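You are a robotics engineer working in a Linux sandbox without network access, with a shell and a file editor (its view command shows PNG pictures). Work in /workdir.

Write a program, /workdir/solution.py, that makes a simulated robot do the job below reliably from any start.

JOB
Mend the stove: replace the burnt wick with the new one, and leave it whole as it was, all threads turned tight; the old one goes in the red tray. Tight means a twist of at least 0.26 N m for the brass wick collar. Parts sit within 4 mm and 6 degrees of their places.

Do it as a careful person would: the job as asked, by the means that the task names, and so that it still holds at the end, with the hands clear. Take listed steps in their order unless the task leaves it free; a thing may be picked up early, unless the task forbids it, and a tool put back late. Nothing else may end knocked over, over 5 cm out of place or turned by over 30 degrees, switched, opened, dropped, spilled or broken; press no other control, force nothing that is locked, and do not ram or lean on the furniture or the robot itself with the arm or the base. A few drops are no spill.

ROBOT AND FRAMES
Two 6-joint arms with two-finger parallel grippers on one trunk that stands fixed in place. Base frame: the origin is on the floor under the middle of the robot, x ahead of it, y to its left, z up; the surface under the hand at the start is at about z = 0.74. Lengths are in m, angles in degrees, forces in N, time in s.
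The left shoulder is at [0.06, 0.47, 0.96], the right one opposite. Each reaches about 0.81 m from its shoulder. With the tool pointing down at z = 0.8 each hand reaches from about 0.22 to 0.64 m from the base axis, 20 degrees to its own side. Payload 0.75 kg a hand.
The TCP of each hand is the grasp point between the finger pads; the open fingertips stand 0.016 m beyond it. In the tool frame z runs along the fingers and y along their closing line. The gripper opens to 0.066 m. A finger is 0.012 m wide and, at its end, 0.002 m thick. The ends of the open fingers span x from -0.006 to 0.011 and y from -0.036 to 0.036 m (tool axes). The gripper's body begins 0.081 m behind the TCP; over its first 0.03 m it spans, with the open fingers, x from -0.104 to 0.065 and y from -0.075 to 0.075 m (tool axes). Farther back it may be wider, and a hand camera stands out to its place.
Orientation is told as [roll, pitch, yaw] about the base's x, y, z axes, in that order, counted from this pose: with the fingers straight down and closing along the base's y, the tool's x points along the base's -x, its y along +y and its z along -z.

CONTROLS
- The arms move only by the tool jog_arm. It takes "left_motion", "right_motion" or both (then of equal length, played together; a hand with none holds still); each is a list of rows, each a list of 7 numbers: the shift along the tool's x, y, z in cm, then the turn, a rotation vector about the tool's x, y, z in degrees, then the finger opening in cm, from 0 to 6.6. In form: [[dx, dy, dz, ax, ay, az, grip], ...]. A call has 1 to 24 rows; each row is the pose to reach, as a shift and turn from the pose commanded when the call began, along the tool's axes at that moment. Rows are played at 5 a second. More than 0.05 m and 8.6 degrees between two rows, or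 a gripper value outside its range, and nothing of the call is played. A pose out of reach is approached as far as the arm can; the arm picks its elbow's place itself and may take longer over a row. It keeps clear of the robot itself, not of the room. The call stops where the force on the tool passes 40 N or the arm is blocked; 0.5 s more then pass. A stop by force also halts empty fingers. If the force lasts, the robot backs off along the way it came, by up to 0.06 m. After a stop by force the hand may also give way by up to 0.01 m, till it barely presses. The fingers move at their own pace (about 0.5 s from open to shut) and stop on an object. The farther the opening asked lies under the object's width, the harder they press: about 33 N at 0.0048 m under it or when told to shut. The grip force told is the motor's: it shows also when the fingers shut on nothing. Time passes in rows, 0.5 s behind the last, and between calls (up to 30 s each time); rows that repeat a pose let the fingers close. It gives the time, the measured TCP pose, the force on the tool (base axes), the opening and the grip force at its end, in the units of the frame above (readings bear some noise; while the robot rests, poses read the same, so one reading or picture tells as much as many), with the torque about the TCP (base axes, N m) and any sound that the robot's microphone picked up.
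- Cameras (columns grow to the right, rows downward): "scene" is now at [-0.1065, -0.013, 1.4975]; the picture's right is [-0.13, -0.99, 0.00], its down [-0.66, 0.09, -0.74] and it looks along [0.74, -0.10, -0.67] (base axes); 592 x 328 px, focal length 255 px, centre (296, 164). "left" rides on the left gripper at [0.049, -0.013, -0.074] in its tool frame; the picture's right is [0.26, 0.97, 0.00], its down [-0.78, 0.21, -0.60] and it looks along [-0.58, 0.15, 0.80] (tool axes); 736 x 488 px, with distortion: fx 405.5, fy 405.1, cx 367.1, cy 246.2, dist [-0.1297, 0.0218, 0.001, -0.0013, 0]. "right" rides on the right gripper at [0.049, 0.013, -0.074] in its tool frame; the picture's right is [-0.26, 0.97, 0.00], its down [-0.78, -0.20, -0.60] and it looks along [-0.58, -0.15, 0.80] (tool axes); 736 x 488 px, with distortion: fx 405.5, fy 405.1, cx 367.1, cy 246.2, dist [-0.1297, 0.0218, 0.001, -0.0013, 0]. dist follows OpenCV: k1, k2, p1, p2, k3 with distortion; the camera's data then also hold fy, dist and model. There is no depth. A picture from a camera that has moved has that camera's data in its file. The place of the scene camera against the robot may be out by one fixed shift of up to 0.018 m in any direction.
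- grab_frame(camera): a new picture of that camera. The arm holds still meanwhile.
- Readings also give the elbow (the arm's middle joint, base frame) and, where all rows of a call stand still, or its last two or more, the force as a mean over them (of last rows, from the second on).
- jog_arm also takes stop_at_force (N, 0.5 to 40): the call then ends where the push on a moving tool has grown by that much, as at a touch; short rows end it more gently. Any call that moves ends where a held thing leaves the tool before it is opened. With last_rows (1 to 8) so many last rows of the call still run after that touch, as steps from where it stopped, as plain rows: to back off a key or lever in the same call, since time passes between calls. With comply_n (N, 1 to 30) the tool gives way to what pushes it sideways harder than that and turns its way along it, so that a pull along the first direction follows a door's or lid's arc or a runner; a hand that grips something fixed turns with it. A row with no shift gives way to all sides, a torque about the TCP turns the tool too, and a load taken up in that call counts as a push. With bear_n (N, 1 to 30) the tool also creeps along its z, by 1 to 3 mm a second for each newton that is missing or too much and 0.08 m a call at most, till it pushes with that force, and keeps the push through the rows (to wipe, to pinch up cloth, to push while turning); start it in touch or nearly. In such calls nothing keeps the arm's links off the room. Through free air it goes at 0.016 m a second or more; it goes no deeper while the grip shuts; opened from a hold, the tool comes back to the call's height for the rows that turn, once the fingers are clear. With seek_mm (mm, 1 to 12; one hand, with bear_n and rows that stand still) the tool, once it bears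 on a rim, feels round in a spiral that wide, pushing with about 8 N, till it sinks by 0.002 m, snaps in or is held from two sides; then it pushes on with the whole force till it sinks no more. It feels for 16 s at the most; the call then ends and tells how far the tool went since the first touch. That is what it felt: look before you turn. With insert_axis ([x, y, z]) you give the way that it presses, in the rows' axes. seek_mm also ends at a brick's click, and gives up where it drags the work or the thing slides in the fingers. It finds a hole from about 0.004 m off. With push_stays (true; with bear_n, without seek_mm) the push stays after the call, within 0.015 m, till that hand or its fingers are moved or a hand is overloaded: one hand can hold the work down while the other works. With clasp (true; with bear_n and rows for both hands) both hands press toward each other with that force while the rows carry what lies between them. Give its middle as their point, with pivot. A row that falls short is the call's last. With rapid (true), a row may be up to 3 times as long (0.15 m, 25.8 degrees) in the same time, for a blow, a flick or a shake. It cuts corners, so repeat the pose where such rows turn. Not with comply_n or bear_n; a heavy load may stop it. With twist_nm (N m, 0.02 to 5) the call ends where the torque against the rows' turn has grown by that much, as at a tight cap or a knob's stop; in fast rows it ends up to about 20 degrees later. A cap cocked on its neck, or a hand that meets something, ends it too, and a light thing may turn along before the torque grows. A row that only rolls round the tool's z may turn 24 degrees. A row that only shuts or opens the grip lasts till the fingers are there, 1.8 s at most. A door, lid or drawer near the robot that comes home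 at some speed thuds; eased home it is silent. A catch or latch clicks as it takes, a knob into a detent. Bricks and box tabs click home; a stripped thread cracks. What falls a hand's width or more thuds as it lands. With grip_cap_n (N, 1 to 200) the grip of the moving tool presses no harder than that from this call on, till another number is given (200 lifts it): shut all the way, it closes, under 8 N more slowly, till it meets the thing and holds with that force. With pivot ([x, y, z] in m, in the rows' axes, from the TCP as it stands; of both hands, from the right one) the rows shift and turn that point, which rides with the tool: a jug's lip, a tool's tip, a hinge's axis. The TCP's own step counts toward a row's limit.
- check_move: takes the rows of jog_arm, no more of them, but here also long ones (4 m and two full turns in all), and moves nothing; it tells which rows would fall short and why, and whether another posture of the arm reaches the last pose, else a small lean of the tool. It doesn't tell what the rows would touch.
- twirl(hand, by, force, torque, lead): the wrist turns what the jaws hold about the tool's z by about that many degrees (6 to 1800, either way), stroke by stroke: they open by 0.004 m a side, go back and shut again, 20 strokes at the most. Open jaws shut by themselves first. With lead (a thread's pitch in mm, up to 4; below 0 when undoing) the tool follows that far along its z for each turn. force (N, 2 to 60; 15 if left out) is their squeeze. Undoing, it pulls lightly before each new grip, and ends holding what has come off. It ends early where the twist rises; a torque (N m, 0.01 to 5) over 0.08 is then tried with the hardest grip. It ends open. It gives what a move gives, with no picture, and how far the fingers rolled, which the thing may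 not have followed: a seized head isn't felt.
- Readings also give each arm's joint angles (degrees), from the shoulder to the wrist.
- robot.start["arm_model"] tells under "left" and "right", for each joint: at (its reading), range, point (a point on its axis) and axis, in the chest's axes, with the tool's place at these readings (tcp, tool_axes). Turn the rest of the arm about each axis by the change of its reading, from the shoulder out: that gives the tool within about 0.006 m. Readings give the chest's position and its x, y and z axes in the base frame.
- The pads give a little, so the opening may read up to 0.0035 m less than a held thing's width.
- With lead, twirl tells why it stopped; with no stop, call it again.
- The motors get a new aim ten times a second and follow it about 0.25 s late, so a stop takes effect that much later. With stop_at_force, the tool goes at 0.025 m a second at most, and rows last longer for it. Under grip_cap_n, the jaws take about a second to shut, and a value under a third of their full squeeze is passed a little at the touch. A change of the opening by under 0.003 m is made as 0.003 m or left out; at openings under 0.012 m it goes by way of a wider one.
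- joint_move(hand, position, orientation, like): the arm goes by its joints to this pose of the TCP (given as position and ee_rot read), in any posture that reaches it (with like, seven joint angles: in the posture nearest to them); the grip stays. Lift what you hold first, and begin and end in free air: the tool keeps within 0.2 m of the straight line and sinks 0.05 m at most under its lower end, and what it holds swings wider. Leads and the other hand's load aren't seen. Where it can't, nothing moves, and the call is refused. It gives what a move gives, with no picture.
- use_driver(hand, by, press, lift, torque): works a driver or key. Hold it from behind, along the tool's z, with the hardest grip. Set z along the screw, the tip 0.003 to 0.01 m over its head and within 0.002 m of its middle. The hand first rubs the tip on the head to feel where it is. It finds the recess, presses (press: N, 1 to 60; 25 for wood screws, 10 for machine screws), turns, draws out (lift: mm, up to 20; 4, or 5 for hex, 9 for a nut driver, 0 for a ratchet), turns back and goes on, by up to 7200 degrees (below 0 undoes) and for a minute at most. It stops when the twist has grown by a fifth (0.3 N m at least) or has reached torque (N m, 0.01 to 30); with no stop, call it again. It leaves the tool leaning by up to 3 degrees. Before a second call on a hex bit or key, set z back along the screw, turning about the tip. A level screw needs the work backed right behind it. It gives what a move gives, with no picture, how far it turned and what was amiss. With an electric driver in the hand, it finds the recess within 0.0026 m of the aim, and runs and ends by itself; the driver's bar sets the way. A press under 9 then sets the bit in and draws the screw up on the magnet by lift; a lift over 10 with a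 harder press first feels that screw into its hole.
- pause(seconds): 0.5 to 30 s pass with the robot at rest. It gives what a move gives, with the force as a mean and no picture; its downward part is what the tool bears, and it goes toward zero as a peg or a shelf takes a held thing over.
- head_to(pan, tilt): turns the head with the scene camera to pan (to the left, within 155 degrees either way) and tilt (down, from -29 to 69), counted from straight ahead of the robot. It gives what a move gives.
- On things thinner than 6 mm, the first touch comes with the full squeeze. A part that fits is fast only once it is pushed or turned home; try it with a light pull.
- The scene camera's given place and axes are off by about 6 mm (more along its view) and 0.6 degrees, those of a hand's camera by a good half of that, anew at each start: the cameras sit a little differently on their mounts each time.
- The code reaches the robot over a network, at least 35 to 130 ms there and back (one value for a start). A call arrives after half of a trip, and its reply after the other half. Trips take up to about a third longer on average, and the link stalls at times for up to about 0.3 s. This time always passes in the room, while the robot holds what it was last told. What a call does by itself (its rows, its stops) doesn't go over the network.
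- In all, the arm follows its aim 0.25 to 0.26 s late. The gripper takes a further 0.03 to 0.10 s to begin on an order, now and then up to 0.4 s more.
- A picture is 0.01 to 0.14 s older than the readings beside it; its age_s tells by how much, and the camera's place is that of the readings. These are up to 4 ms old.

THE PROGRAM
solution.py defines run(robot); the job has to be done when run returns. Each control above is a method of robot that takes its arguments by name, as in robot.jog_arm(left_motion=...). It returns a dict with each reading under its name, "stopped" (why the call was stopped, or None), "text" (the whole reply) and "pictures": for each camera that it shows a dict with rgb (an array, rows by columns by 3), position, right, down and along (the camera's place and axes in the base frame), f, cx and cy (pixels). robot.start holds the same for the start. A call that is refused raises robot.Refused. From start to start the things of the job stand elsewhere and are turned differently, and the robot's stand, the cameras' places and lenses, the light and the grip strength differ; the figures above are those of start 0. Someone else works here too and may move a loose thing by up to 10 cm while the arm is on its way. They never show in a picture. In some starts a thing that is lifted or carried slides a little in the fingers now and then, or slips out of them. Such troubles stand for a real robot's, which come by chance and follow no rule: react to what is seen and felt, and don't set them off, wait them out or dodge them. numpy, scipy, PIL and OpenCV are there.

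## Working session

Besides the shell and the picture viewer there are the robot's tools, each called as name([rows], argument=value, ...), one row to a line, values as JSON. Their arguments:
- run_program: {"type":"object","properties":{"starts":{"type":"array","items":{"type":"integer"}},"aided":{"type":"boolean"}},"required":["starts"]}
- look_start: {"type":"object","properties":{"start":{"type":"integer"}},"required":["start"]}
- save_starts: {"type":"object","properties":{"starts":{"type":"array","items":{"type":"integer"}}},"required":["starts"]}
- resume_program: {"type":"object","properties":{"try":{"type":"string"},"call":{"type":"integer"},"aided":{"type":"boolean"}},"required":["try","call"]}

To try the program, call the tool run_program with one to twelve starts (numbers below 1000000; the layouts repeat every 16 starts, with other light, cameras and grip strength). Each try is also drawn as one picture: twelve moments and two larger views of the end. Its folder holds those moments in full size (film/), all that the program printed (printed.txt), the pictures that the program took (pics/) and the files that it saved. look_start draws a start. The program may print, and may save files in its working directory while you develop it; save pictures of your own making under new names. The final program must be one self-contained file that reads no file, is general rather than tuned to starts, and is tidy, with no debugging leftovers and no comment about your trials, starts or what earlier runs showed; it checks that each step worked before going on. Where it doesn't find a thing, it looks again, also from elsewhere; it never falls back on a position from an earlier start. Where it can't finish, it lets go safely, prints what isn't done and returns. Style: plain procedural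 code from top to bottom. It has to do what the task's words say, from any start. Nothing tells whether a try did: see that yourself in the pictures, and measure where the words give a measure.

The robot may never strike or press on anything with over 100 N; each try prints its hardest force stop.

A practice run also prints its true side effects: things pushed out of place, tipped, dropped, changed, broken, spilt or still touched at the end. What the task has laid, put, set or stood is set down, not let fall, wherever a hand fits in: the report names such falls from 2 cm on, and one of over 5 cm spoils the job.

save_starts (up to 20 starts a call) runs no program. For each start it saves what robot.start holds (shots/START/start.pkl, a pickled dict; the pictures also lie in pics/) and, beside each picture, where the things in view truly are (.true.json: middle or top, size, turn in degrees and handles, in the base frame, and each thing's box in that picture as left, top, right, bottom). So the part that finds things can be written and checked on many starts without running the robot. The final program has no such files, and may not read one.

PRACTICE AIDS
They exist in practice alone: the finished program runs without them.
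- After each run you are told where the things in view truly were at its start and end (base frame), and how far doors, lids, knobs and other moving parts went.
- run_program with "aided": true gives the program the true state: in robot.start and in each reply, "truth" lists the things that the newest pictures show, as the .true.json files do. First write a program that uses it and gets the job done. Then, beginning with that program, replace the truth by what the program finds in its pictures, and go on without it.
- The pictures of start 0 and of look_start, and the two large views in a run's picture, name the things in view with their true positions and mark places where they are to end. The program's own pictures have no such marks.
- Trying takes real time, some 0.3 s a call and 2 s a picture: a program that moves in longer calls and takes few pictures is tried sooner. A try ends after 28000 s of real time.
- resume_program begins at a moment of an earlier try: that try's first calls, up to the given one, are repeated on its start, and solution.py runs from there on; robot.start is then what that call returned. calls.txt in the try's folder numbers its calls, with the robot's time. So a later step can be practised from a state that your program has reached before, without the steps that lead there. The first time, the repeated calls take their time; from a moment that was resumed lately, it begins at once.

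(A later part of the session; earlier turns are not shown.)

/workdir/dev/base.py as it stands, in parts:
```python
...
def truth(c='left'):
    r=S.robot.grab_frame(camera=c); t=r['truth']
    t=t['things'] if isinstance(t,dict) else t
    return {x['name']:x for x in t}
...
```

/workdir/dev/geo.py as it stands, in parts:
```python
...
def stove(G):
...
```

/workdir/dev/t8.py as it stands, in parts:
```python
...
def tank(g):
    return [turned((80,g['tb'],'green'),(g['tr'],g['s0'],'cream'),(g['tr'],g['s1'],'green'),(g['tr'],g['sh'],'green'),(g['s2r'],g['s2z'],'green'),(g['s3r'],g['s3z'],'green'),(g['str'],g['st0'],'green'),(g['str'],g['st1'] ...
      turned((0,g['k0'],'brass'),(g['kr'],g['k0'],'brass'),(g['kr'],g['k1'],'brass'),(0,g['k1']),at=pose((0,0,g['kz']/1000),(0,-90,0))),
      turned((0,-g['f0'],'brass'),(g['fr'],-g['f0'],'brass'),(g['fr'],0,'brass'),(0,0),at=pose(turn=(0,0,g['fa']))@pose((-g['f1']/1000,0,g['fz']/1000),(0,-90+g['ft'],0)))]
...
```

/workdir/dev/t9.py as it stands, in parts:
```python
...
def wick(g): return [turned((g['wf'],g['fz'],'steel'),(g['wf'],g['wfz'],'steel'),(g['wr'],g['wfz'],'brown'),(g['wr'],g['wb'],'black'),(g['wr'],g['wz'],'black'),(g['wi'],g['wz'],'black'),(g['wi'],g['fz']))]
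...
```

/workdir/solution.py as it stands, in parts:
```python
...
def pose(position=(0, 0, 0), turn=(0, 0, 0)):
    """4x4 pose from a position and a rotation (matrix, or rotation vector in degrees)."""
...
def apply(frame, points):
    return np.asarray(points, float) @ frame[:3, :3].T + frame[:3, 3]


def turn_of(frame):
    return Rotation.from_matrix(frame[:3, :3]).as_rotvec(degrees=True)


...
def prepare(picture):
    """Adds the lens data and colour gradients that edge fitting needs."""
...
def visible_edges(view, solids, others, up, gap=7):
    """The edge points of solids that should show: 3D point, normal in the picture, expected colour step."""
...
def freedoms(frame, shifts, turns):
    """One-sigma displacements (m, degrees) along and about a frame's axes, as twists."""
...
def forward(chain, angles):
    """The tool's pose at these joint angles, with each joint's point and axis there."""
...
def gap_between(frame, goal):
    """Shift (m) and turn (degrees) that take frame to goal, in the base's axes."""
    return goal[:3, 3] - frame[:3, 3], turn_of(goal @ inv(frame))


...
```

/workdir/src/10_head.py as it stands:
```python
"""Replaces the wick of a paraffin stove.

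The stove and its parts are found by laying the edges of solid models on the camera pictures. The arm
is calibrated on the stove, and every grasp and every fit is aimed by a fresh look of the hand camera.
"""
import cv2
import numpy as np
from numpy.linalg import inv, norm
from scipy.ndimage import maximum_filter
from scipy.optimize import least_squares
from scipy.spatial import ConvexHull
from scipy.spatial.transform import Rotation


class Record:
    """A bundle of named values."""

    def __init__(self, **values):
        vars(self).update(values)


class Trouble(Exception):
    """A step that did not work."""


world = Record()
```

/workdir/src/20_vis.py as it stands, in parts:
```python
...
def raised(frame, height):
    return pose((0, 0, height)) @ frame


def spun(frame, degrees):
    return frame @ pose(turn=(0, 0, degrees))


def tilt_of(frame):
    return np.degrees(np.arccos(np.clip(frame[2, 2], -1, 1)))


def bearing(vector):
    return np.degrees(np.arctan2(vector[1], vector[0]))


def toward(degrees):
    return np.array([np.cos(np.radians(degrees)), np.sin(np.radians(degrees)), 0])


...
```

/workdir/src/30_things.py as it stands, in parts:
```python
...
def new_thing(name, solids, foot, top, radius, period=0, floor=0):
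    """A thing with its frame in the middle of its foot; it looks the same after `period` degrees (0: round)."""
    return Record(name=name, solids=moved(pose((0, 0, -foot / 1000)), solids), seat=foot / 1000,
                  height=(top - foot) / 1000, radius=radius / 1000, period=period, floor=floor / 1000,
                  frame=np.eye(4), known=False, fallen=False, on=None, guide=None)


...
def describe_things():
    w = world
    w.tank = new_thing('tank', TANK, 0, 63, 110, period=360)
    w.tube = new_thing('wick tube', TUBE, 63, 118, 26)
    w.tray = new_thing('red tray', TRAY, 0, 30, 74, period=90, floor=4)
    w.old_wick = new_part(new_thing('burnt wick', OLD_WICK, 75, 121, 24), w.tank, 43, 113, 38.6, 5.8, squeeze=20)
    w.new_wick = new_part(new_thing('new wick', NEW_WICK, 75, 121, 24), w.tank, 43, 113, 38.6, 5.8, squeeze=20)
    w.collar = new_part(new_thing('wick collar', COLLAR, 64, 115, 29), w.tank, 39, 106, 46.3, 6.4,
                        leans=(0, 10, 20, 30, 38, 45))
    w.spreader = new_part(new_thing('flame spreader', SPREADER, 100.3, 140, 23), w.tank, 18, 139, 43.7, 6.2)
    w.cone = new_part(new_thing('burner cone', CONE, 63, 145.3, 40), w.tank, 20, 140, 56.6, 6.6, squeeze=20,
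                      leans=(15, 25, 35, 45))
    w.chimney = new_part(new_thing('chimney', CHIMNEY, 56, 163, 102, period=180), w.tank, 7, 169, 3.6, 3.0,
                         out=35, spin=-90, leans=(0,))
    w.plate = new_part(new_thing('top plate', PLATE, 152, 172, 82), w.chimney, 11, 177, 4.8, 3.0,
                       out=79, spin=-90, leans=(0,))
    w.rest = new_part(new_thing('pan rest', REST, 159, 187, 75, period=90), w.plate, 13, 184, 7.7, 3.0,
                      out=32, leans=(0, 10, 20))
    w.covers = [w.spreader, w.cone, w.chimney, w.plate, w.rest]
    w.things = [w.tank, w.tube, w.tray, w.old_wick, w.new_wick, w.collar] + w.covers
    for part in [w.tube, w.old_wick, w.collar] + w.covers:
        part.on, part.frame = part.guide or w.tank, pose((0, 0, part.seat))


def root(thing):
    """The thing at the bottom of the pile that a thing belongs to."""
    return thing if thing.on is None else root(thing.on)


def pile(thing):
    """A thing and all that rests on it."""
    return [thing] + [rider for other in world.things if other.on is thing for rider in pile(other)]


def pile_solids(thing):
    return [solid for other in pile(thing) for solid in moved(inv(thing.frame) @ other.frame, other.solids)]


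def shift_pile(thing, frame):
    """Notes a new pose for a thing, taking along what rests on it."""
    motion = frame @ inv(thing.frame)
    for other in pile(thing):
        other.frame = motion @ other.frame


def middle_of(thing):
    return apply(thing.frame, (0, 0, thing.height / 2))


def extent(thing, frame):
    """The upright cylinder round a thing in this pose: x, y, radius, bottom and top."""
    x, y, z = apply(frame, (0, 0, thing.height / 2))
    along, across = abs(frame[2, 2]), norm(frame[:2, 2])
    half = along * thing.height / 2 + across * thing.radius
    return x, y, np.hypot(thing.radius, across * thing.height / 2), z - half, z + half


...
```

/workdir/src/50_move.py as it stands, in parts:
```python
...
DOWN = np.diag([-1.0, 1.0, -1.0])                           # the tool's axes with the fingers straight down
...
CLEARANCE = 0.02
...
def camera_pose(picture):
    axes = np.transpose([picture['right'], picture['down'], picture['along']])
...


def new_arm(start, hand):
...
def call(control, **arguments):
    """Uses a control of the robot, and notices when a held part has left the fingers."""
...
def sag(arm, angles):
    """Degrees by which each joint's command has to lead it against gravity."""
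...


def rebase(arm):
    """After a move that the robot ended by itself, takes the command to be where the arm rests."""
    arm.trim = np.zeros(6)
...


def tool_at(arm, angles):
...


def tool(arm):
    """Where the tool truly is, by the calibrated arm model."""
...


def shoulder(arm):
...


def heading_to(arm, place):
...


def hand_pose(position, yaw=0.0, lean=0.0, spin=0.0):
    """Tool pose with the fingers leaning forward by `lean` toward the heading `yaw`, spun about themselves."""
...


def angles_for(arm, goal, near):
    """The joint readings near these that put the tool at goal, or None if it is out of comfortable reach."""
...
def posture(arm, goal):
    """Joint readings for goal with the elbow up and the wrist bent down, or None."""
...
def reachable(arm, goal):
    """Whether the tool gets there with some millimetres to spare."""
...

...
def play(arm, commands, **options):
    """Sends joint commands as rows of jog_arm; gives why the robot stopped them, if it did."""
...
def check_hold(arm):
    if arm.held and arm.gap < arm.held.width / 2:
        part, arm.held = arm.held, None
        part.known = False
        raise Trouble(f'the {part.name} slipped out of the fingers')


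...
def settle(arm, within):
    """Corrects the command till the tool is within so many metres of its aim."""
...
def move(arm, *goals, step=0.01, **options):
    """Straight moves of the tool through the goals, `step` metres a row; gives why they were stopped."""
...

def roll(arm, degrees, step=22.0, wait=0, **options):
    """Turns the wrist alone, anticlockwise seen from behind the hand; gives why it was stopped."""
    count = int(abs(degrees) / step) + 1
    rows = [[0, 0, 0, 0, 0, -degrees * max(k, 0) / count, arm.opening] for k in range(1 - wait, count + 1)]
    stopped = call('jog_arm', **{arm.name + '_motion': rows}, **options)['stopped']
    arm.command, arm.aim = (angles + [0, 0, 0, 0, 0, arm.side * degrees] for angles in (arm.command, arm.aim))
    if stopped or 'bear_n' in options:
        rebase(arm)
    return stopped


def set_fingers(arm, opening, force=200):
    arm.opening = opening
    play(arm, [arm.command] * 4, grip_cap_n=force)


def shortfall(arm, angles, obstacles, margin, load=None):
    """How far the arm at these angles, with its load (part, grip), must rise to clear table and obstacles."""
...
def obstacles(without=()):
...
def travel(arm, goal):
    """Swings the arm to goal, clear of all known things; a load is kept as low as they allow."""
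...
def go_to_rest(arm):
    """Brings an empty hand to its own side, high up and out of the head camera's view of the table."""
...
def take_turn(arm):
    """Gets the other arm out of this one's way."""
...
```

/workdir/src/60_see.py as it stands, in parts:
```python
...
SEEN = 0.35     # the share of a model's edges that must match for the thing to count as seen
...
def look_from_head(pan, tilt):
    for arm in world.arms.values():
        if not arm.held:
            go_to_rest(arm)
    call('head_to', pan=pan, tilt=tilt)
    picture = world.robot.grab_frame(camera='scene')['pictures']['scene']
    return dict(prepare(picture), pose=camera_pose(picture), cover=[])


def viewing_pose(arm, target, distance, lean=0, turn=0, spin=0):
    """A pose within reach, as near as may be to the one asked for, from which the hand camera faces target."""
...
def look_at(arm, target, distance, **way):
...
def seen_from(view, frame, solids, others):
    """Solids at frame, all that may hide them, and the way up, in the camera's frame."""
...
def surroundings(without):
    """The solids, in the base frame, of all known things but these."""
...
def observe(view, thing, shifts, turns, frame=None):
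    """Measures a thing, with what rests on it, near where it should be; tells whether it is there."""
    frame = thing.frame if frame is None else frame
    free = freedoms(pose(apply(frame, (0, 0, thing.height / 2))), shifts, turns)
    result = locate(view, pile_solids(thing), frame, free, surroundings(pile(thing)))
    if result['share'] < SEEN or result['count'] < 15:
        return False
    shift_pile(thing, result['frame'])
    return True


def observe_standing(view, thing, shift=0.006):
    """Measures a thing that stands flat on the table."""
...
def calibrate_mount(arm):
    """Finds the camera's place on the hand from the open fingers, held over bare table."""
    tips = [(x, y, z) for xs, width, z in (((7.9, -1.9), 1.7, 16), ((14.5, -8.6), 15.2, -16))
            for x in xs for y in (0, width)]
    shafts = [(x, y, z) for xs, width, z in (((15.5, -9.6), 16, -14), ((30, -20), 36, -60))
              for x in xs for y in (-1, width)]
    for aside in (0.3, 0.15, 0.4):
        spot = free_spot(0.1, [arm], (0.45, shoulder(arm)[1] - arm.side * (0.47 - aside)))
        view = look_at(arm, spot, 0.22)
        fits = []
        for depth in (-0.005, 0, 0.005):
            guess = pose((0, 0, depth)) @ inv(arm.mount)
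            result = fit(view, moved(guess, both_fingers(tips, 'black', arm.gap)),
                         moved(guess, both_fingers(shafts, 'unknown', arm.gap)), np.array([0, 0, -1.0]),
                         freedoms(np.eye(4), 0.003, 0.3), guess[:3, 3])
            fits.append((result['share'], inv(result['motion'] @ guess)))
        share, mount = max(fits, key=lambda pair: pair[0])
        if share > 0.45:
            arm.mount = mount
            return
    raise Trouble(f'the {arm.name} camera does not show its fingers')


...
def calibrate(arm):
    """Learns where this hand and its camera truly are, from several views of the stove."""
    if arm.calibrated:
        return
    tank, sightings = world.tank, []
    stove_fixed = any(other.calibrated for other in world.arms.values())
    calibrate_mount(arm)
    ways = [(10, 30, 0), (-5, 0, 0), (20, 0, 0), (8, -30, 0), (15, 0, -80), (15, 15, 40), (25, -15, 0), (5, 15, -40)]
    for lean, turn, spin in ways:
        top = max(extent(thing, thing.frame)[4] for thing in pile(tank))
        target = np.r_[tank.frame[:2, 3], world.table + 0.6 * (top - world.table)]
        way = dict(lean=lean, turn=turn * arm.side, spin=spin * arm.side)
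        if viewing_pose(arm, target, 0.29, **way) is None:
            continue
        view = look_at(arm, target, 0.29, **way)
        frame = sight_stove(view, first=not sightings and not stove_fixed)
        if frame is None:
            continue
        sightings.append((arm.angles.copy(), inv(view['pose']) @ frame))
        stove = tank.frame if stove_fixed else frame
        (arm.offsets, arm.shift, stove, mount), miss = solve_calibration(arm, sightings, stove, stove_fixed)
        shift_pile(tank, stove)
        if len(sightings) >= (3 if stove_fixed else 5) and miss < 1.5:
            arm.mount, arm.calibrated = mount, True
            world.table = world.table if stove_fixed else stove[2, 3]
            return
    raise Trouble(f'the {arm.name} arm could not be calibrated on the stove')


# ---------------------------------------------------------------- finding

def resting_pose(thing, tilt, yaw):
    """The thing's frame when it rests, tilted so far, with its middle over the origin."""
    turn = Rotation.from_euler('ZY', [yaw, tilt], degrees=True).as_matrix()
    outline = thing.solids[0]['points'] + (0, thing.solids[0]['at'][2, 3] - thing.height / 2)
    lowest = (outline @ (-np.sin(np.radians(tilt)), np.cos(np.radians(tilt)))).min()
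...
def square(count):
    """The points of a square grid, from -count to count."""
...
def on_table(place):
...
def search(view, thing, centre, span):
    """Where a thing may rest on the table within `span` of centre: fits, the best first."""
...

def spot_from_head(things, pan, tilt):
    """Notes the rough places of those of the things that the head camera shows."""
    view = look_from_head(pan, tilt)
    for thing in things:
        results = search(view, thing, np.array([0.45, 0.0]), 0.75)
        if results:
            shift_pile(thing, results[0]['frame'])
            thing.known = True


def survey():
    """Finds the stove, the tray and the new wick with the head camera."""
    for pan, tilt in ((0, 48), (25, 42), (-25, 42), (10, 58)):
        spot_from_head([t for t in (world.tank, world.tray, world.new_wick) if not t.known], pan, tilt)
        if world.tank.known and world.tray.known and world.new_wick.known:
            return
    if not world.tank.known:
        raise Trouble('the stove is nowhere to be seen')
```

```bash
cd /workdir; python3 - <<'E'
p='src/60_see.py';s=open(p).read()
a=s.index('def spot_from_head')
s=s[:a]+'''def survey():
    """Notes roughly where the head camera shows the stove, the tray and the new wick."""
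    wanted = [world.tank, world.tray, world.new_wick]
    for pan, tilt in HEAD_VIEWS:
        view = look_from_head(pan, tilt)
        for thing in wanted:
            for result in [] if thing.known else search(view, thing, WORK_AREA, 0.75)[:1]:
                shift_pile(thing, result['frame'])
                thing.known = True
        if all(thing.known for thing in wanted):
            return
    if not world.tank.known:
        raise Trouble('the stove is nowhere to be seen')


def inspect(thing, place, span, distance):
    """Searches round a place with a hand camera; tells whether the thing is there."""
    place = np.r_[place[:2], world.table + thing.height / 2]
    for arm in sorted(world.arms.values(), key=lambda arm: norm(place - shoulder(arm)) - 0.25 * arm.calibrated):
        if viewing_pose(arm, place, distance) is not None:
            calibrate(arm)
            for result in search(look_at(arm, place, distance), thing, place, span)[:1]:
                shift_pile(thing, result['frame'])
                thing.known = True
            break
    return thing.known


def find(thing):
    """Looks for a thing: round its last place, then with the head, then all over the table."""
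    thing.known, thing.on = False, None
    if on_table(middle_of(thing)) and inspect(thing, middle_of(thing), 0.16, 0.32):
        return
    for pan, tilt in HEAD_VIEWS[:2]:
        for result in search(look_from_head(pan, tilt), thing, WORK_AREA, 0.75)[:2]:
            if inspect(thing, result['frame'][:3, 3], 0.06, 0.28):
                return
    places = [np.array([x, world.tank.frame[1, 3] + y]) for x in (0.35, 0.55) for y in np.arange(-0.5, 0.6, 0.25)]
    for place in sorted(places, key=lambda place: norm(place - middle_of(thing)[:2])):
        if inspect(thing, place, 0.16, 0.34):
            return
    raise GiveUp(f'the {thing.name} is nowhere to be found')


'''
s=s.replace('''# ---------------------------------------------------------------- finding
''','''# ---------------------------------------------------------------- finding

HEAD_VIEWS = (0, 48), (25, 42), (-25, 42), (10, 58)
WORK_AREA = np.array([0.45, 0.0])

''')
s=s.replace("    return dict(prepare(picture), pose=camera_pose(picture), cover=[])","    return dict(prepare(picture), pose=pose(world.head_error) @ camera_pose(picture), cover=[])")
s=s.replace('''    """Measures a thing, with what rests on it, near where it should be; tells whether it is there."""
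    frame = thing.frame if frame is None else frame
    free = freedoms(pose(apply(frame, (0, 0, thing.height / 2))), shifts, turns)
    result = locate(view, pile_solids(thing), frame, free, surroundings(pile(thing)))
    if result['share'] < SEEN or result['count'] < 15:
        return False
''','''    """Measures a thing, with what rests on it, near where it should be: True, False, or None if it is hidden."""
    frame = thing.frame if frame is None else frame
    solids, others = pile_solids(thing), surroundings(pile(thing))
    if len(visible_edges(view, *seen_from(view, frame, solids, others))[0]) < 30:
        return None
    result = locate(view, solids, frame, freedoms(pose(apply(frame, (0, 0, thing.height / 2))), shifts, turns), others)
    if result['share'] < SEEN:
        return False
''')
s=s.replace("        spot = free_spot(0.1, [arm], (0.45, shoulder(arm)[1] - arm.side * (0.47 - aside)))\n        view = look_at(arm, spot, 0.22)",
"        spot = free_spot(0.1, [arm], (0.45, arm.side * aside))\n        view = look_at(arm, spot.frame[:3, 3], 0.22)")
s=s.replace("raise Trouble(f'the {arm.name} camera does not show","raise GiveUp(f'the {arm.name} camera does not show").replace("raise Trouble(f'the {arm.name} arm could not be cal","raise GiveUp(f'the {arm.name} arm could not be cal").replace("raise Trouble('the stove is nowhere","raise GiveUp('the stove is nowhere")
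open(p,'w').write(s)
p='src/10_head.py';s=open(p).read()
s=s.replace('''    """A step that did not work."""
''','''    """A step that did not work and may be tried again."""


class GiveUp(Exception):
    """Something that keeps the job from being finished."""
''')
open(p,'w').write(s)
p='src/50_move.py';s=open(p).read()
s=s.replace("        part.known = False\n        raise Trouble(f'the {part.name} slipped","        part.known, part.fallen = False, True\n        raise Trouble(f'the {part.name} slipped")
a=s.index('def roll(');b=s.index('def set_fingers')
s=s[:a]+'''def roll(arm, degrees, step=22.0, wait=0, **options):
    """Turns the wrist alone, anticlockwise seen from behind the hand; gives why it was stopped."""
    count = int(abs(degrees) / step) + 1
    for first in range(0, count, 24 - wait):
        turns = degrees / count * np.r_[np.zeros(wait), 1:min(count - first, 24 - wait) + 1]
        rows = [[0, 0, 0, 0, 0, -turn, arm.opening] for turn in turns]
        stopped = call('jog_arm', **{arm.name + '_motion': rows}, **options)['stopped']
        arm.command, arm.aim = (angles + [0, 0, 0, 0, 0, arm.side * turns[-1]] for angles in (arm.command, arm.aim))
        if stopped or 'bear_n' in options:
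            rebase(arm)
        if stopped:
            return stopped
    return None


'''+s[b:]
open(p,'w').write(s)
E
cat > src/70_carry.py <<'E'
# ---------------------------------------------------------------- carrying

PAD = 0.003         # the middle of the finger pads along the tool's x
PRESS = 0.005       # how far the command goes on beyond a touch
THREAD = 0.006      # how high the collar sits before its thread takes


def free_spot(radius, arms, near, reach=0.54):
    """The patch of bare table nearest to `near` that these arms reach and that is not kept for a part."""
    spots = (square(70) * 0.01 + np.r_[WORK_AREA[0], world.tank.frame[1, 3], world.table]).reshape(-1, 3)
    good = (spots[:, 0] - radius > world.near_edge + 0.03) & (spots[:, 0] + radius < world.far_edge - 0.07)
    good &= np.abs(spots[:, 1] - world.tank.frame[1, 3]) + radius < 0.62
    for arm in arms:
        distance = norm((spots - shoulder(arm))[:, :2], axis=1)
        good &= (distance > 0.31 + radius / 2) & (distance < reach)
    for x, y, taken, _, _ in obstacles() + [extent(spot, spot.frame) for spot in world.parks.values()]:
        good &= norm(spots[:, :2] - (x, y), axis=1) > taken + radius + 0.05
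    if not good.any():
        raise GiveUp('there is no room on the table')
    spot = new_thing('table', [], 0, 0, 1000 * radius)
    spot.frame = pose(min(spots[good], key=lambda spot: norm(spot[:2] - near)))
    return spot


def choose_parks(arm):
    """Keeps a spot beside the stove for each part, so that those that come off last stand nearest."""
    near = world.tank.frame[:2, 3] + (-0.05, 0.2 * arm.side)
    for part in [world.spreader, world.collar] + world.covers[1:]:
        world.parks[part] = free_spot(part.radius, [arm], near)


def place_on(part, base):
    """The part's frame when it stands on base, but for a turn about its axis."""
    rise = part.seat - base.seat + THREAD * (part is world.collar) if base is part.guide else base.floor
    return pose(apply(base.frame, (0, 0, rise)), root(base).frame[:3, :3])


def headroom(part, frame, base):
    """How far a part at frame must rise to be clear of the pile of base."""
    others = [thing for thing in pile(root(base)) if thing is not part] if base else []
    top = max([world.table] + [extent(thing, thing.frame)[4] for thing in others])
    return max(top - extent(part, frame)[3], 0) + CLEARANCE


def hover(arm, frame, grip, height):
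    """Tool pose for holding a part `height` above frame, tipped about its foot as far as the reach demands."""
    for tip in (0, 2, 4, 7):
        turn = pose(turn=tip * toward(heading_to(arm, frame[:3, 3]) - 90))[:3, :3]
        goal = pose(frame[:3, 3] + (0, 0, height), turn @ frame[:3, :3]) @ grip
        if reachable(arm, goal):
            return goal
    return None


def workable(arm, part, frame, grip, base):
    """Whether the hand can hold the part so at frame, and lift it, without touching anything else."""
    if not reachable(arm, frame @ grip):
        return False
    around = obstacles([part] + (pile(root(base)) if base else []))
    return (shortfall(arm, posture(arm, frame @ grip), around, 0.002) < 0
            and hover(arm, frame, grip, max(0.035, headroom(part, frame, base))) is not None)


def grips(arm, part):
    """Tool poses, in the part's frame, that take it as it rests; the most natural first."""
    heading = bearing(toward(heading_to(arm, middle_of(part))) @ part.frame[:3, :3])
    for turn in (0, -30, 30, -60, 60, -90, 90):
        yaw = heading + turn
        if part.period == 90:
            yaw = 45 + 90 * round((yaw - 45) / 90)
        for lean in part.leans:
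            position = (0, 0, part.grip_height) - part.out * toward(yaw)
            yield hand_pose(position, yaw, lean, part.spin * arm.side) @ pose((-PAD, 0, 0))


def yaw_for(arm, part, base, grip):
    """The turn of the part on base with which this grip can set it there, or None."""
    frame = place_on(part, base)
    if base is part.guide and part.period:
        yaws = [0] if part.period > 90 else [0, 90, -90, 180]
    else:
        facing = -(frame @ spun(grip, part.spin * arm.side))[:3, 0] + (frame @ grip)[:3, 2]
        yaws = heading_to(arm, frame[:3, 3]) - bearing(facing) + np.array([0, -25, 25, -50, 50, -80, 80])
    return next((yaw for yaw in yaws if workable(arm, part, spun(frame, yaw), grip, base)), None)


def plan_carry(part, base):
    """An arm and a grip that take the part from where it is to base, or None."""
    for arm in sorted(world.arms.values(), key=lambda arm: arm is not world.worker):
        for grip in grips(arm, part):
            if workable(arm, part, part.frame, grip, part.on) and yaw_for(arm, part, base, grip) is not None:
                return arm, grip
    return None


def plan_relay(part):
    """A spot on the table where both arms can take the part, with the arm and grip that bring it there."""
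    for reach in (0.6, 0.66):
        try:
            spot = free_spot(part.radius, world.arms.values(), (0.36, 0), reach)
        except GiveUp:
            continue
        plan = plan_carry(part, spot)
        if plan and norm(spot.frame[:2, 3] - part.frame[:2, 3]) > 0.01:
            return spot, plan
    raise GiveUp(f'the {part.name} cannot be brought to its place from where it is')


def confirm(view, part):
    """Measures a part and what it rests on; tells whether it is there."""
    if part.on is None:
        return bool(observe(view, part, (0.008, 0.008, 0.002), (1.5, 1.5, 4 if part.period else 0)))
    base = root(part)
    if observe_standing(view, base) is False:
        return False
    play_room = 0.005 if base is world.tray else 0.0015
    return bool(observe(view, part, (play_room, play_room, 0.002), (2, 2, 3 if part.period else 0)))


def take(arm, part):
    """Shuts the fingers on the part that lies between them."""
    set_fingers(arm, 0, part.squeeze)
    if abs(arm.gap - part.width) > 0.002 + 0.06 * part.width:
        set_fingers(arm, part.opening)
        raise Trouble(f'the fingers did not close on the {part.name} as they should')
    arm.held, arm.grip = part, inv(part.frame) @ tool(arm)


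def lift_off(arm):
    """Lifts the held part straight off what it rests on."""
    part = arm.held
    frame = tool_at(arm, arm.aim) @ inv(arm.grip)
    height = headroom(part, frame, part.on)
    part.on = None
    stops = [hover(arm, frame, arm.grip, share * height) for share in (0.55, 1)]
    if stops[-1] is None or move(arm, *stops, step=0.007):
        raise Trouble(f'the {part.name} does not come up')
    settle(arm, 0.005)


def pick_up(arm, part, grip):
    calibrate(arm)
    take_turn(arm)
    arm.opening = part.opening
    travel(arm, hover(arm, part.frame, grip, 0.035))
    if not confirm(look(arm), part):
        root(part).known = False
        raise Trouble(f'the {part.name} is not where it was')
    goal = part.frame @ grip
    if move(arm, raised(goal, 0.025), goal):
        raise Trouble(f'the hand was stopped on its way down to the {part.name}')
    settle(arm, 0.0013)
    take(arm, part)
    lift_off(arm)


def wiggle(arm, radius):
    """Circles the pressing hand, so that a part that has caught on a rim finds its way in."""
    centre = tool_at(arm, arm.aim)
    circle = [pose(radius * min(1, k / 4) * toward(45 * k)) @ centre for k in range(1, 14)]
    move(arm, *circle, centre)


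def lower(arm, goal, entry):
    """Lowers the held part to goal, minding the fit that begins `entry` above it; tells whether it got there."""
    target = goal @ arm.grip
    move(arm, raised(target, entry + 0.006))
    settle(arm, 0.0008 if entry else 0.002)
    for level in [entry - 0.006] * (entry > 0.015) + [0]:
        move(arm, raised(target, level - PRESS), step=0.004)
        for radius in (0.003, 0.005, 0.007, None):
            if tool(arm)[2, 3] - target[2, 3] < level + (0.0025 if entry else 0.005):
                break
            if radius is None or not entry:
                return False
            wiggle(arm, radius)
    for depth in (0.004, 0.008):
        if tool(arm)[2, 3] - tool_at(arm, arm.aim)[2, 3] < 0.0025:
            move(arm, raised(target, -PRESS - depth), step=0.004)
    return True


def let_go(arm):
    """Takes the push off the held part and opens the fingers."""
    part, arm.held = arm.held, None
    arm.trim, arm.aim = np.zeros(6), arm.angles.copy()
    play(arm, [arm.aim + sag(arm, arm.aim)])
    set_fingers(arm, part.opening)


def set_down(arm, base):
    """Carries the held part to base, sets it there and looks at how it sits."""
    part = arm.held
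    yaw = yaw_for(arm, part, base, arm.grip)
    if yaw is None:
        raise Trouble(f'the {part.name} cannot be set on the {base.name} with this grip')
    goal = spun(place_on(part, base), yaw)
    height = headroom(part, goal, base)
    travel(arm, hover(arm, goal, arm.grip, height))
    view = look(arm)
    observe_held(view, arm)
    if base.solids and observe_standing(view, root(base), 0.008 if base is world.tray else 0.003) is False:
        root(base).known = False
        raise Trouble(f'the {base.name} is not where it was')
    goal = spun(place_on(part, base), yaw)
    if not lower(arm, goal, part.entry if base is part.guide else 0):
        move(arm, hover(arm, goal, arm.grip, height))
        raise Trouble(f'the {part.name} does not go down on the {base.name}')
    let_go(arm)
    part.on, part.fallen = base if base.solids else None, False
    move(arm, hover(arm, part.frame, inv(part.frame) @ tool(arm), 0.035))
    if not confirm(look(arm), part):
        part.known, part.on, part.fallen = False, None, True
        raise Trouble(f'the {part.name} did not stay where it was set')


def in_place(part, base):
    """Whether the part sits on base as it should."""
    if not part.known or holder(part) or part.on is not (base if base.solids else None):
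        return False
    off = inv(place_on(part, base)) @ part.frame
    if base is not part.guide:
        return norm(off[:2, 3]) < 0.025 and abs(off[2, 3]) < 0.006 and tilt_of(off) < 8
    turn = (bearing(off[:, 0]) + part.period / 2) % part.period - part.period / 2 if part.period else 0
    sunk = THREAD * (part is world.collar)
    return norm(off[:2, 3]) < 0.003 and -0.003 - sunk < off[2, 3] < 0.0025 and tilt_of(off) < 2.5 and abs(turn) < 3.5


def holder(part):
    return next((arm for arm in world.arms.values() if arm.held is part), None)


def put_aside(arm):
    """Sets the held part on the nearest free patch of table."""
    part = arm.held
    set_down(arm, free_spot(part.radius, [arm], middle_of(part)[:2]))


def bring(part, base):
    """Brings a part onto base from wherever it is, and tries again where a step fails."""
    failures = 0
    for _ in range(12):
        if in_place(part, base):
            return
        arm = holder(part)
        try:
            if arm and (failures % 3 == 2 or not root(base).known and base.solids):
                put_aside(arm)
            elif arm:
                set_down(arm, base)
            elif base.solids and not root(base).known:
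                find(root(base))
            elif not root(part).known:
                find(root(part))
            else:
                plan = plan_carry(part, base)
                stop, (arm, grip) = (base, plan) if plan else plan_relay(part)
                pick_up(arm, part, grip)
                set_down(arm, stop)
        except Trouble as trouble:
            print(f'Trying again: {trouble}.')
            failures += 1
    if not in_place(part, base):
        raise GiveUp(f'the {part.name} could not be set on the {base.name}')


E
cat > src/80_job.py <<'E'
# ---------------------------------------------------------------- the collar

WRIST_END = 160     # degrees that the wrist turns either way in a stroke


def collar_height():
    """How far the collar stands above the place where its thread is home."""
    return (inv(world.tank.frame) @ world.collar.frame)[2, 3] - world.collar.seat


def over_collar(yaw):
    return hand_pose(apply(world.collar.frame, (0, 0, world.collar.grip_height)), yaw)


def grip_collar(arm, wrist):
    """Takes the collar with the wrist's axis on its own, the wrist turned anticlockwise by so much."""
    collar = world.collar
    heading = heading_to(arm, collar.frame[:3, 3])
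    if arm.held:
        let_go(arm)
    if norm(tool(arm)[:3, 3] - over_collar(0)[:3, 3]) > 0.008:
        take_turn(arm)
        arm.opening = collar.opening
        travel(arm, raised(over_collar(heading), 0.035))
        if not confirm(look(arm), collar):
            raise Trouble('the collar is not where it was')
        move(arm, over_collar(heading))
    roll(arm, wrist - arm.side * arm.aim[5])
    view = look(arm)
    observe_standing(view, world.tank, 0.003)
    if not observe(view, collar, (0.001, 0.001, 0.002), (1, 1, 0)):
        raise Trouble('the collar is not between the fingers')
    move(arm, over_collar(bearing(-tool_at(arm, arm.aim)[:3, 0])))
    settle(arm, 0.001)
    take(arm, collar)


def collar_is_free(arm):
    """Pulls lightly on the held collar; it stays up only if it came without the tank."""
    start = tool(arm)
    move(arm, raised(start, 0.014), step=0.004)
    if tool(arm)[2, 3] - start[2, 3] > 0.007:
        observe(look(arm), world.tank, (0.002, 0.002, 0.004), (0.5, 0.5, 2))
    return collar_height() > THREAD + 0.005


def unscrew_collar(arm):
    """Turns the collar off its thread, stroke by stroke, and lifts it."""
    for stroke in range(9):
        grip_collar(arm, -WRIST_END)
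        last_turn = collar_height() > THREAD - 0.002 or stroke > 3
        if stroke == 0:
            roll(arm, 18, step=3, wait=4, bear_n=8)
            if abs(arm.torque[2]) > 0.3:
                raise GiveUp('the collar does not come loose')
        roll(arm, WRIST_END - arm.side * arm.aim[5], step=15)
        if last_turn:
            start = tool(arm)
            world.collar.on = None
            if collar_is_free(arm):
                world.collar.on = world.tank
                lift_off(arm)
                return
            move(arm, start, step=0.004)
            world.collar.on = world.tank
    raise GiveUp('the collar does not come off its thread')


def screw_on_collar(arm):
    """Runs the collar down its thread and tightens it, pressing so that the tank stays put."""
    for _ in range(9):
        grip_collar(arm, WRIST_END)
        height = collar_height()
        if roll(arm, -2 * WRIST_END, step=14 if height > 0.003 else 7, bear_n=3, twist_nm=0.15):
            break
    grip_collar(arm, 30)
    stopped = roll(arm, -60, step=1.5, wait=5, bear_n=10, twist_nm=0.35)
    let_go(arm)
    move(arm, raised(tool(arm), 0.035))
    confirm(look(arm), world.collar)


# ---------------------------------------------------------------- the job

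def get_ready():
    """Finds the things, and calibrates the arm that is nearer to the stove."""
    survey()
    rough = world.tank.frame[:3, 3].copy()
    world.worker = min(world.arms.values(), key=lambda arm: norm(rough - shoulder(arm)))
    world.far_edge = rough[0] + 0.17
    calibrate(world.worker)
    world.head_error = np.r_[(world.tank.frame[:3, 3] - rough)[:2], 0]
    for thing in (world.tray, world.new_wick):
        shift_pile(thing, pose(world.head_error) @ thing.frame)
    choose_parks(world.worker)


def mend_stove():
    w = world
    get_ready()
    for part in reversed(w.covers):
        bring(part, w.parks[part])
    unscrew_collar(w.worker)
    bring(w.collar, w.parks[w.collar])
    bring(w.old_wick, w.tray)
    bring(w.new_wick, w.tank)
    bring(w.collar, w.tank)
    screw_on_collar(w.worker)
    for part in w.covers:
        bring(part, part.guide)


def run(robot):
    vars(world).update(robot=robot, table=0.74, near_edge=0.22, far_edge=0.76, head_error=np.zeros(3), parks={})
    world.arms = {hand: new_arm(robot.start, hand) for hand in ('left', 'right')}
    describe_things()
    try:
        mend_stove()
    except (Trouble, GiveUp) as trouble:
        print(f'Stopped: {trouble}.')
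    for arm in world.arms.values():
        go_to_rest(arm)
E
cat > dev/dbg2.py <<'E'


# ================= dev hooks
import pickle, time, os, traceback
np.set_printoptions(precision=4,suppress=True,linewidth=200)
def P(*a): open('dbg.txt','a').write(' '.join(str(x) for x in a)+'\n')
DBG=Record(n=0,calls=0,t=0,truth={},depth=0,t0=time.time(),last=None)
TN={'tank':'paraffin stove tank','red tray':'red tray','burnt wick':'burnt wick','new wick':'new wick','wick collar':'collar','flame spreader':'spreader','burner cone':'cone','chimney':'chimney','top plate':'top plate','pan rest':'pan rest'}
def fmt(T): return f"{(T[:3,3]*1000).round(1)} {turn_of(T).round(1)}"
class Spy:
    def __init__(s,r): s.r=r;s.start=r.start;s.Refused=r.Refused
    def __getattr__(s,k):
        def f(**kw):
            r=getattr(s.r,k)(**kw);DBG.calls+=1;DBG.last=r
            if 'time_s' in r: DBG.t=r['time_s']
            if k=='grab_frame': DBG.truth={x['name']:x for x in r.get('truth') or []}
            ex={a:b for a,b in r.items() if not a.startswith(('left_','right_','chest','head pan','time_s','text','pictures','truth','stopped','taken','stops so')) and 'joints allow' not in a}
            if r.get('stopped') or ex: P('  #',DBG.calls,k,'stopped:',r.get('stopped'),ex)
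            return r
        return f
def snap(): return pickle.dumps({k:v for k,v in vars(world).items() if k!='robot'})
def save_state(tag):
    os.makedirs('s',exist_ok=True);open(f's/{DBG.calls:03d}_{tag.replace(" ","_")}.pkl','wb').write(snap())
class _U(pickle.Unpickler):
    def find_class(s,m,n): return Record if n=='Record' else super().find_class(m,n)
def load_state(robot,path):
    vars(world).update(_U(open(path,'rb')).load());world.robot=Spy(robot);DBG.calls=int(os.path.basename(path)[:3])
import sys,types
_m=sys.modules.setdefault('recmod',types.ModuleType('recmod'));_m.Record=Record;Record.__module__='recmod'
def keepview(v,name):
    DBG.n+=1;v['id']=DBG.n;os.makedirs('v',exist_ok=True)
    pickle.dump(dict(pic=dict(rgb=v['rgb'].astype('uint8'),f=v['focal'][0],fy=v['focal'][1],cx=v['centre'][0],cy=v['centre'][1],dist=v['dist']),pose=v['pose'],cover=v['cover'],hand=name,truth=DBG.truth,call=DBG.calls,world=snap()),open(f'v/{DBG.n:03d}.pkl','wb'))
    P('  '*DBG.depth+f'look {DBG.n} {name} call {DBG.calls}');return v
_look=look;_lfh=look_from_head
def look(arm): return keepview(_look(arm),arm.name)
def look_from_head(p,t): return keepview(_lfh(p,t),'scene')
def truth_of(th):
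    for n,x in DBG.truth.items():
        if TN.get(th.name,'?') in n and 'centre' in x and 'goal' not in n:
            return f"truth d={((middle_of(th)-x['centre'])*1000).round(0)} tilt {x.get('tilt')} yaw {x.get('yaw')}"
    return ''
def armstat(arm):
    s,t=gap_between(tool_at(arm,arm.aim),tool(arm))
    return f"p={(tool(arm)[:3,3]*1000).round(1)} err={(s*1000).round(1)} {norm(t):.1f}deg F={arm.force} Tz={arm.torque[2]} gap={arm.gap*1000:.1f}"
def short(a): return a.name if isinstance(a,Record) else (str(np.round(a,4)) if isinstance(a,(int,float,np.floating)) else '.')
def hook(name,after=None,enter=True,state=False):
    fn=globals()[name]
    def w(*a,**k):
        head=f"{name}({','.join(short(x) for x in a)}{','+str(k) if k else ''})";c0=DBG.calls
        if state: save_state(name+'_'+'_'.join(short(x) for x in a))
        if enter: P('  '*DBG.depth+head,f'[call {DBG.calls} t {DBG.t:.0f} real {time.time()-DBG.t0:.0f}]')
        DBG.depth+=enter
        try: r=fn(*a,**k)
        except (Trouble,GiveUp) as e:
            if not getattr(e,'seen',0): P('  '*DBG.depth+'!!',head,e);e.seen=1
            raise
        finally: DBG.depth-=enter
        if after: P('  '*DBG.depth+head,'->',after(r,c0,*a))
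        return r
    globals()[name]=w
_locate=locate
def locate(*a,**k):
    r=_locate(*a,**k);DBG.fit=(r,a[2]);return r
def fitstat(th):
    r,f=DBG.fit;c=(0,0,th.height/2)
    return f"sh {r['share']:.2f} n {r['count']:.0f} moved {((apply(r['frame'],c)-apply(f,c))*1000).round(1)} {turn_of(r['frame']@inv(f)).round(1)} at {(th.frame[:3,3]*1000).round(1)} tilt {tilt_of(th.frame):.1f} {truth_of(th)}"
hook('observe',lambda r,c,v,th,*a:f"{r} "+(fitstat(th) if r is not None else ''),False)
hook('observe_held',lambda r,c,v,arm:f"{r} "+fitstat(arm.held),False)
hook('sight_stove',lambda r,c,*a:fitstat(world.tank),False)
hook('search',lambda r,c,v,th,*a:[f"sh {x['share']:.2f} li {x['likeness']:.2f} n {x['count']:.0f} {(x['frame'][:3,3]*1000).round()} tilt {tilt_of(x['frame']):.0f} yaw {bearing(x['frame'][:,0]):.0f}" for x in r[:3]],False)
hook('solve_calibration',lambda r,c,arm,*a:f"miss {r[1]:.2f} off {r[0][0].round(2)} shift {(r[0][1]*1000).round(1)} stove {fmt(r[0][2])} mount {fmt(inv(arm.mount)@r[0][3])}",False)
hook('calibrate_mount',lambda r,c,arm:fmt(arm.mount),False)
hook('free_spot',lambda r,c,*a:r.frame[:3,3],False)
hook('plan_carry',lambda r,c,*a:r and f"{r[0].name} lean {tilt_of(r[1]@pose(turn=(180,0,0))):.0f}",False)
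for _n in('move','travel','settle','roll','set_fingers'): hook(_n,lambda r,c,arm,*a:f"{r or ''} calls {DBG.calls-c} {armstat(arm)} q6={arm.angles[5]:.1f}",False)
for _n in('pick_up','set_down','lift_off','wiggle','let_go','put_aside','find','grip_collar','survey'): hook(_n)
for _n in('lower','collar_is_free','inspect'): hook(_n,lambda r,*a:r)
hook('collar_height',lambda r,*a:round(r*1000,2),False)
for _n in('bring','unscrew_collar','screw_on_collar'): hook(_n,state=True)
_ip=in_place
def in_place(part,base):
    r=_ip(part,base)
    if r or (part.on is base and part.known): P('  in_place',part.name,base.name,r,fmt(inv(place_on(part,base))@part.frame))
    return r
_run=run
def run(robot):
    try: _run(Spy(robot))
    except Exception: P(traceback.format_exc());raise
    P('END calls',DBG.calls,'t',DBG.t,'real',round(time.time()-DBG.t0),'cpu',round(time.process_time()))
E
cat > dev/mk.sh <<'E'
#!/bin/bash
cd /workdir; cat src/*.py dev/dbg2.py "$@" > solution.py
E
cat > dev/sim.py <<'E'
"""Kinematic dry run: perfect arm, perception stubbed with the true places."""
import sys,pickle,os,glob,json,numpy as np
from scipy.spatial.transform import Rotation
s=int(sys.argv[1]);os.makedirs(f'/tmp/mock/{s}',exist_ok=True);os.chdir(f'/tmp/mock/{s}');os.system('rm -rf *.txt s v')
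exec(compile(open('/workdir/solution.py').read(),'solution.py','exec'))
start=pickle.load(open(f'/workdir/shots/{s}/start.pkl','rb'))
T={x['name']:x for x in json.load(open(glob.glob(f'/workdir/shots/{s}/**/*scene*.true.json',recursive=True)[0]))['things']}
class Robot:
    class Refused(Exception): pass
    def __init__(s): s.start=start;s.t=0;s.gap={'left':0.066,'right':0.066};s.rows=0
    def __getattr__(s,k):
        def f(**kw):
            r=dict(stopped=None,text='',pictures=start['pictures'])
            for h,a in world.arms.items():
                rows=kw.get(h+'_motion');ang=a.aim.copy()
                if rows:
                    s.t+=0.65+0.2*len(rows);R=np.array([[0]*7]+rows)
                    assert len(rows)<=24
                    for x,y in zip(R,R[1:]):
                        d=(Rotation.from_rotvec(x[3:6],degrees=True).inv()*Rotation.from_rotvec(y[3:6],degrees=True)).magnitude()*57.3
                        assert norm(x[:3]-y[:3])<5 and d<(24 if not y[:5].any() else 8.6),(x,y)
                    if not R[:,:5].any() and R[:,5].any(): ang[5]-=a.side*R[-1,5]
                    s.gap[h]=a.opening/100 if a.opening else DBG.width
                    if a.held and DBG.floor is not None and tool_at(a,ang)[2,3]<DBG.floor: ang=angles_for(a,raised(tool_at(a,ang),DBG.floor-tool_at(a,ang)[2,3]),ang)
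                F=forward(a.chain,ang)[0];q=np.zeros(7);q[a.chain['real']]=ang
                r.update({h+'_position':F[:3,3],h+'_ee_rot':Rotation.from_matrix(F[:3,:3]@DOWN).as_euler('xyz',degrees=True),h+'_joint angles':q,h+'_finger_gap':s.gap[h],h+'_force':[0,0,0],h+'_ft_torque':[0,0,0]})
            r['time_s']=s.t
            if 'twist_nm' in kw and (kw['twist_nm']>0.2 or DBG.strokes>7): r['stopped']='twist'
            return r
        return f
DBG.floor=None;DBG.strokes=0
def survey():
    for a in world.arms.values(): go_to_rest(a)
    for th,n in((world.tank,'stove chimney'),(world.tray,'stove scrap'),(world.new_wick,'new wick')):
        shift_pile(th,pose([*T[n].get('centre',T[n].get('top'))[:2],0.74]));th.known=True
def look(arm): DBG.n+=1;return dict(pose=tool(arm)@arm.mount)
def calibrate_mount(arm): look_at(arm,free_spot(0.1,[arm],(0.45,arm.side*0.3)).frame[:3,3],0.22)
def sight_stove(view,first): return world.tank.frame
def observe(*a): return True
def observe_held(*a): return True
_take=take
def take(arm,part):
    DBG.width=part.width;_take(arm,part)
_gc=grip_collar
def grip_collar(arm,w):
    _gc(arm,w);DBG.strokes+=1;h=np.clip(collar_height()-np.sign(w)*0.0018,0,0.006)-collar_height();arm.grip=raised(arm.grip,-h)
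_lower=lower
def lower(arm,goal,entry):
    DBG.floor=(goal@arm.grip)[2,3];r=_lower(arm,goal,entry);DBG.floor=None;return r
run(Robot());print(s,'t',round(DBG.t),'calls',DBG.calls,'looks',DBG.n,'cpu',round(time.process_time()),[l.strip().split('->')[1] for l in open('dbg.txt') if 'plan_carry' in l and 'wick' in l])
E
sed -i 's/    w.covers = \[w.spreader/    w.covers = [w.spreader/' src/30_things.py; bash dev/mk.sh; export OMP_NUM_THREADS=1 OPENBLAS_NUM_THREADS=1; python3 dev/sim.py 0; grep -v "move(\|settle(\|set_fingers\|travel(\|roll(" /tmp/mock/0/dbg.txt | cut -c1-150 | head -70
```

```text
free_spot(0.1,.,.) -> [0.41 0.37 0.74]
Traceback (most recent call last):
  File "solution.py", line 1610, in run
  File "solution.py", line 1519, in run
  File "solution.py", line 1501, in mend_stove
  File "solution.py", line 1492, in get_ready
  File "solution.py", line 976, in calibrate
  File "solution.py", line 1572, in w
  File "solution.py", line 1572, in <genexpr>
  File "solution.py", line 1568, in short
numpy._core._exceptions._UFuncOutputCastingError: Cannot cast ufunc 'multiply' output from dtype('float64') to dtype('bool') with casting rule 'same_k
Traceback (most recent call last):
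  File "/workdir/dev/sim.py", line 50, in <module>
    run(Robot());print(s,'t',round(DBG.t),'calls',DBG.calls,'looks',DBG.n,'cpu',round(time.process_time()),[l.strip().split('->')[1] for l in open('dbg.txt') if 'plan_carry' in l and 'wick' in l])
    ~~~^^^^^^^^^
  File "solution.py", line 1610, in run
  File "solution.py", line 1519, in run
  File "solution.py", line 1501, in mend_stove
  File "solution.py", line 1492, in get_ready
  File "solution.py", line 976, in calibrate
  File "solution.py", line 1572, in w
  File "solution.py", line 1572, in <genexpr>
  File "solution.py", line 1568, in short
numpy._core._exceptions._UFuncOutputCastingError: Cannot cast ufunc 'multiply' output from dtype('float64') to dtype('bool') with casting rule 'same_kind'
```

```bash
cd /workdir; wc -l src/*; sed -i 's/str(np.round(a,4)) if/str(round(float(a),4)) if/' dev/dbg2.py; bash dev/mk.sh; export OMP_NUM_THREADS=1 OPENBLAS_NUM_THREADS=1; python3 dev/sim.py 0 2>&1 | tail -12; grep -v "move(\|settle(\|set_fingers\|travel(\|roll(\|solve_cal" /tmp/mock/0/dbg.txt | cut -c1-130 | head -50
```

```text
   32 src/10_head.py
  302 src/20_vis.py
  115 src/30_things.py
   43 src/40_kin.py
  276 src/50_move.py
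  367 src/60_see.py
  266 src/70_carry.py
  122 src/80_job.py
 1523 total
Stopped: there is no room on the table.
0 t 34 calls 9 looks 6 cpu 1 []
free_spot(0.1,.,.) -> [0.41 0.37 0.74]
free_spot(0.023,.,.) -> [0.5  0.35 0.74]
free_spot(0.029,.,.) -> [0.41 0.3  0.74]
free_spot(0.04,.,.) -> [0.42 0.43 0.74]
free_spot(0.102,.,.) -> [0.54 0.58 0.74]
!! free_spot(0.082,.,.) there is no room on the table
END calls 9 t 33.85000000000001 real 0 cpu 1
```

```bash
cd /workdir; python3 - <<'E'
p='src/70_carry.py';s=open(p).read()
a=s.index('def free_spot');b=s.index('def place_on')
s=s[:a]+'''def free_spot(radius, arms, near, reach=(0.31, 0.55)):
    """The patch of bare table nearest to `near` that is within the arms' reach and not kept for a part."""
    stove = world.tank.frame[:3, 3]
    spots = (square(70) * 0.01 + (WORK_AREA[0], stove[1], world.table)).reshape(-1, 3)
    x, aside = spots[:, 0], np.abs(spots[:, 1] - stove[1])
    good = (x - radius > world.near_edge + 0.03) & (x + radius < stove[0] + 0.03 + 0.35 * aside)
    good &= aside + radius < 0.63
    for arm in arms:
        distance = norm((spots - shoulder(arm))[:, :2], axis=1)
        good &= (distance > reach[0]) & (distance < reach[1])
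    taken = obstacles() + [extent(spot, spot.frame) for spot in world.parks.values()]
    room = np.min([norm(spots[:, :2] - other[:2], axis=1) - other[2] for other in taken], 0) - radius
    good &= room > 0.015
    if not good.any():
        raise GiveUp('there is no room on the table')
    cost = norm(spots[:, :2] - near, axis=1) + 10 * np.maximum(0.05 - room, 0)
    spot = new_thing('table', [], 0, 0, 1000 * radius)
    spot.frame = pose(spots[good][cost[good].argmin()])
    return spot


def choose_parks(arm):
    """Keeps a spot beside the stove for each part, so that those that come off last stand nearest."""
    near = world.tank.frame[:2, 3] + (-0.15, 0.08 * arm.side)
    for part in [world.spreader, world.collar] + world.covers[1:]:
        world.parks[part] = free_spot(part.radius, [arm], near, (0.30 + part.out, 0.55 + part.out))


'''+s[b:]
s=s.replace("(0.36, 0), reach)","(0.36, 0), (0.31, reach))")
open(p,'w').write(s)
E
bash dev/mk.sh; export OMP_NUM_THREADS=1 OPENBLAS_NUM_THREADS=1; for s in 0 5; do python3 dev/sim.py $s 2>&1 | tail -12; grep "free_spot" /tmp/mock/$s/dbg.txt | cut -c1-130 | head -50; done
```

```text
  File "solution.py", line 1523, in run
  File "solution.py", line 1507, in mend_stove
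  File "solution.py", line 1580, in w
  File "solution.py", line 1393, in bring
  File "solution.py", line 1580, in w
  File "solution.py", line 1123, in find
  File "solution.py", line 1580, in w
  File "solution.py", line 1113, in inspect
  File "solution.py", line 1580, in w
  File "solution.py", line 1077, in search
  File "solution.py", line 217, in project
KeyError: 'dist'
free_spot(0.1,.,.) -> [0.41 0.37 0.74]
free_spot(0.023,.,.,.) -> [0.39 0.24 0.74]
free_spot(0.029,.,.,.) -> [0.34 0.15 0.74]
free_spot(0.04,.,.,.) -> [0.46 0.33 0.74]
free_spot(0.102,.,.,.) -> [0.4  0.52 0.74]
free_spot(0.082,.,.,.) -> [0.63 0.56 0.74]
free_spot(0.075,.,.,.) -> [0.58 0.39 0.74]
  File "solution.py", line 1523, in run
  File "solution.py", line 1507, in mend_stove
  File "solution.py", line 1580, in w
  File "solution.py", line 1393, in bring
  File "solution.py", line 1580, in w
  File "solution.py", line 1123, in find
  File "solution.py", line 1580, in w
  File "solution.py", line 1113, in inspect
  File "solution.py", line 1580, in w
  File "solution.py", line 1077, in search
  File "solution.py", line 217, in project
KeyError: 'dist'
free_spot(0.1,.,.) -> [0.37 0.49 0.74]
free_spot(0.023,.,.,.) -> [0.39 0.39 0.74]
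free_spot(0.029,.,.,.) -> [0.32 0.31 0.74]
free_spot(0.04,.,.,.) -> [0.46 0.48 0.74]
free_spot(0.102,.,.,.) -> [0.37 0.65 0.74]
free_spot(0.082,.,.,.) -> [0.6  0.6  0.74]
free_spot(0.075,.,.,.) -> [0.35 0.08 0.74]
```

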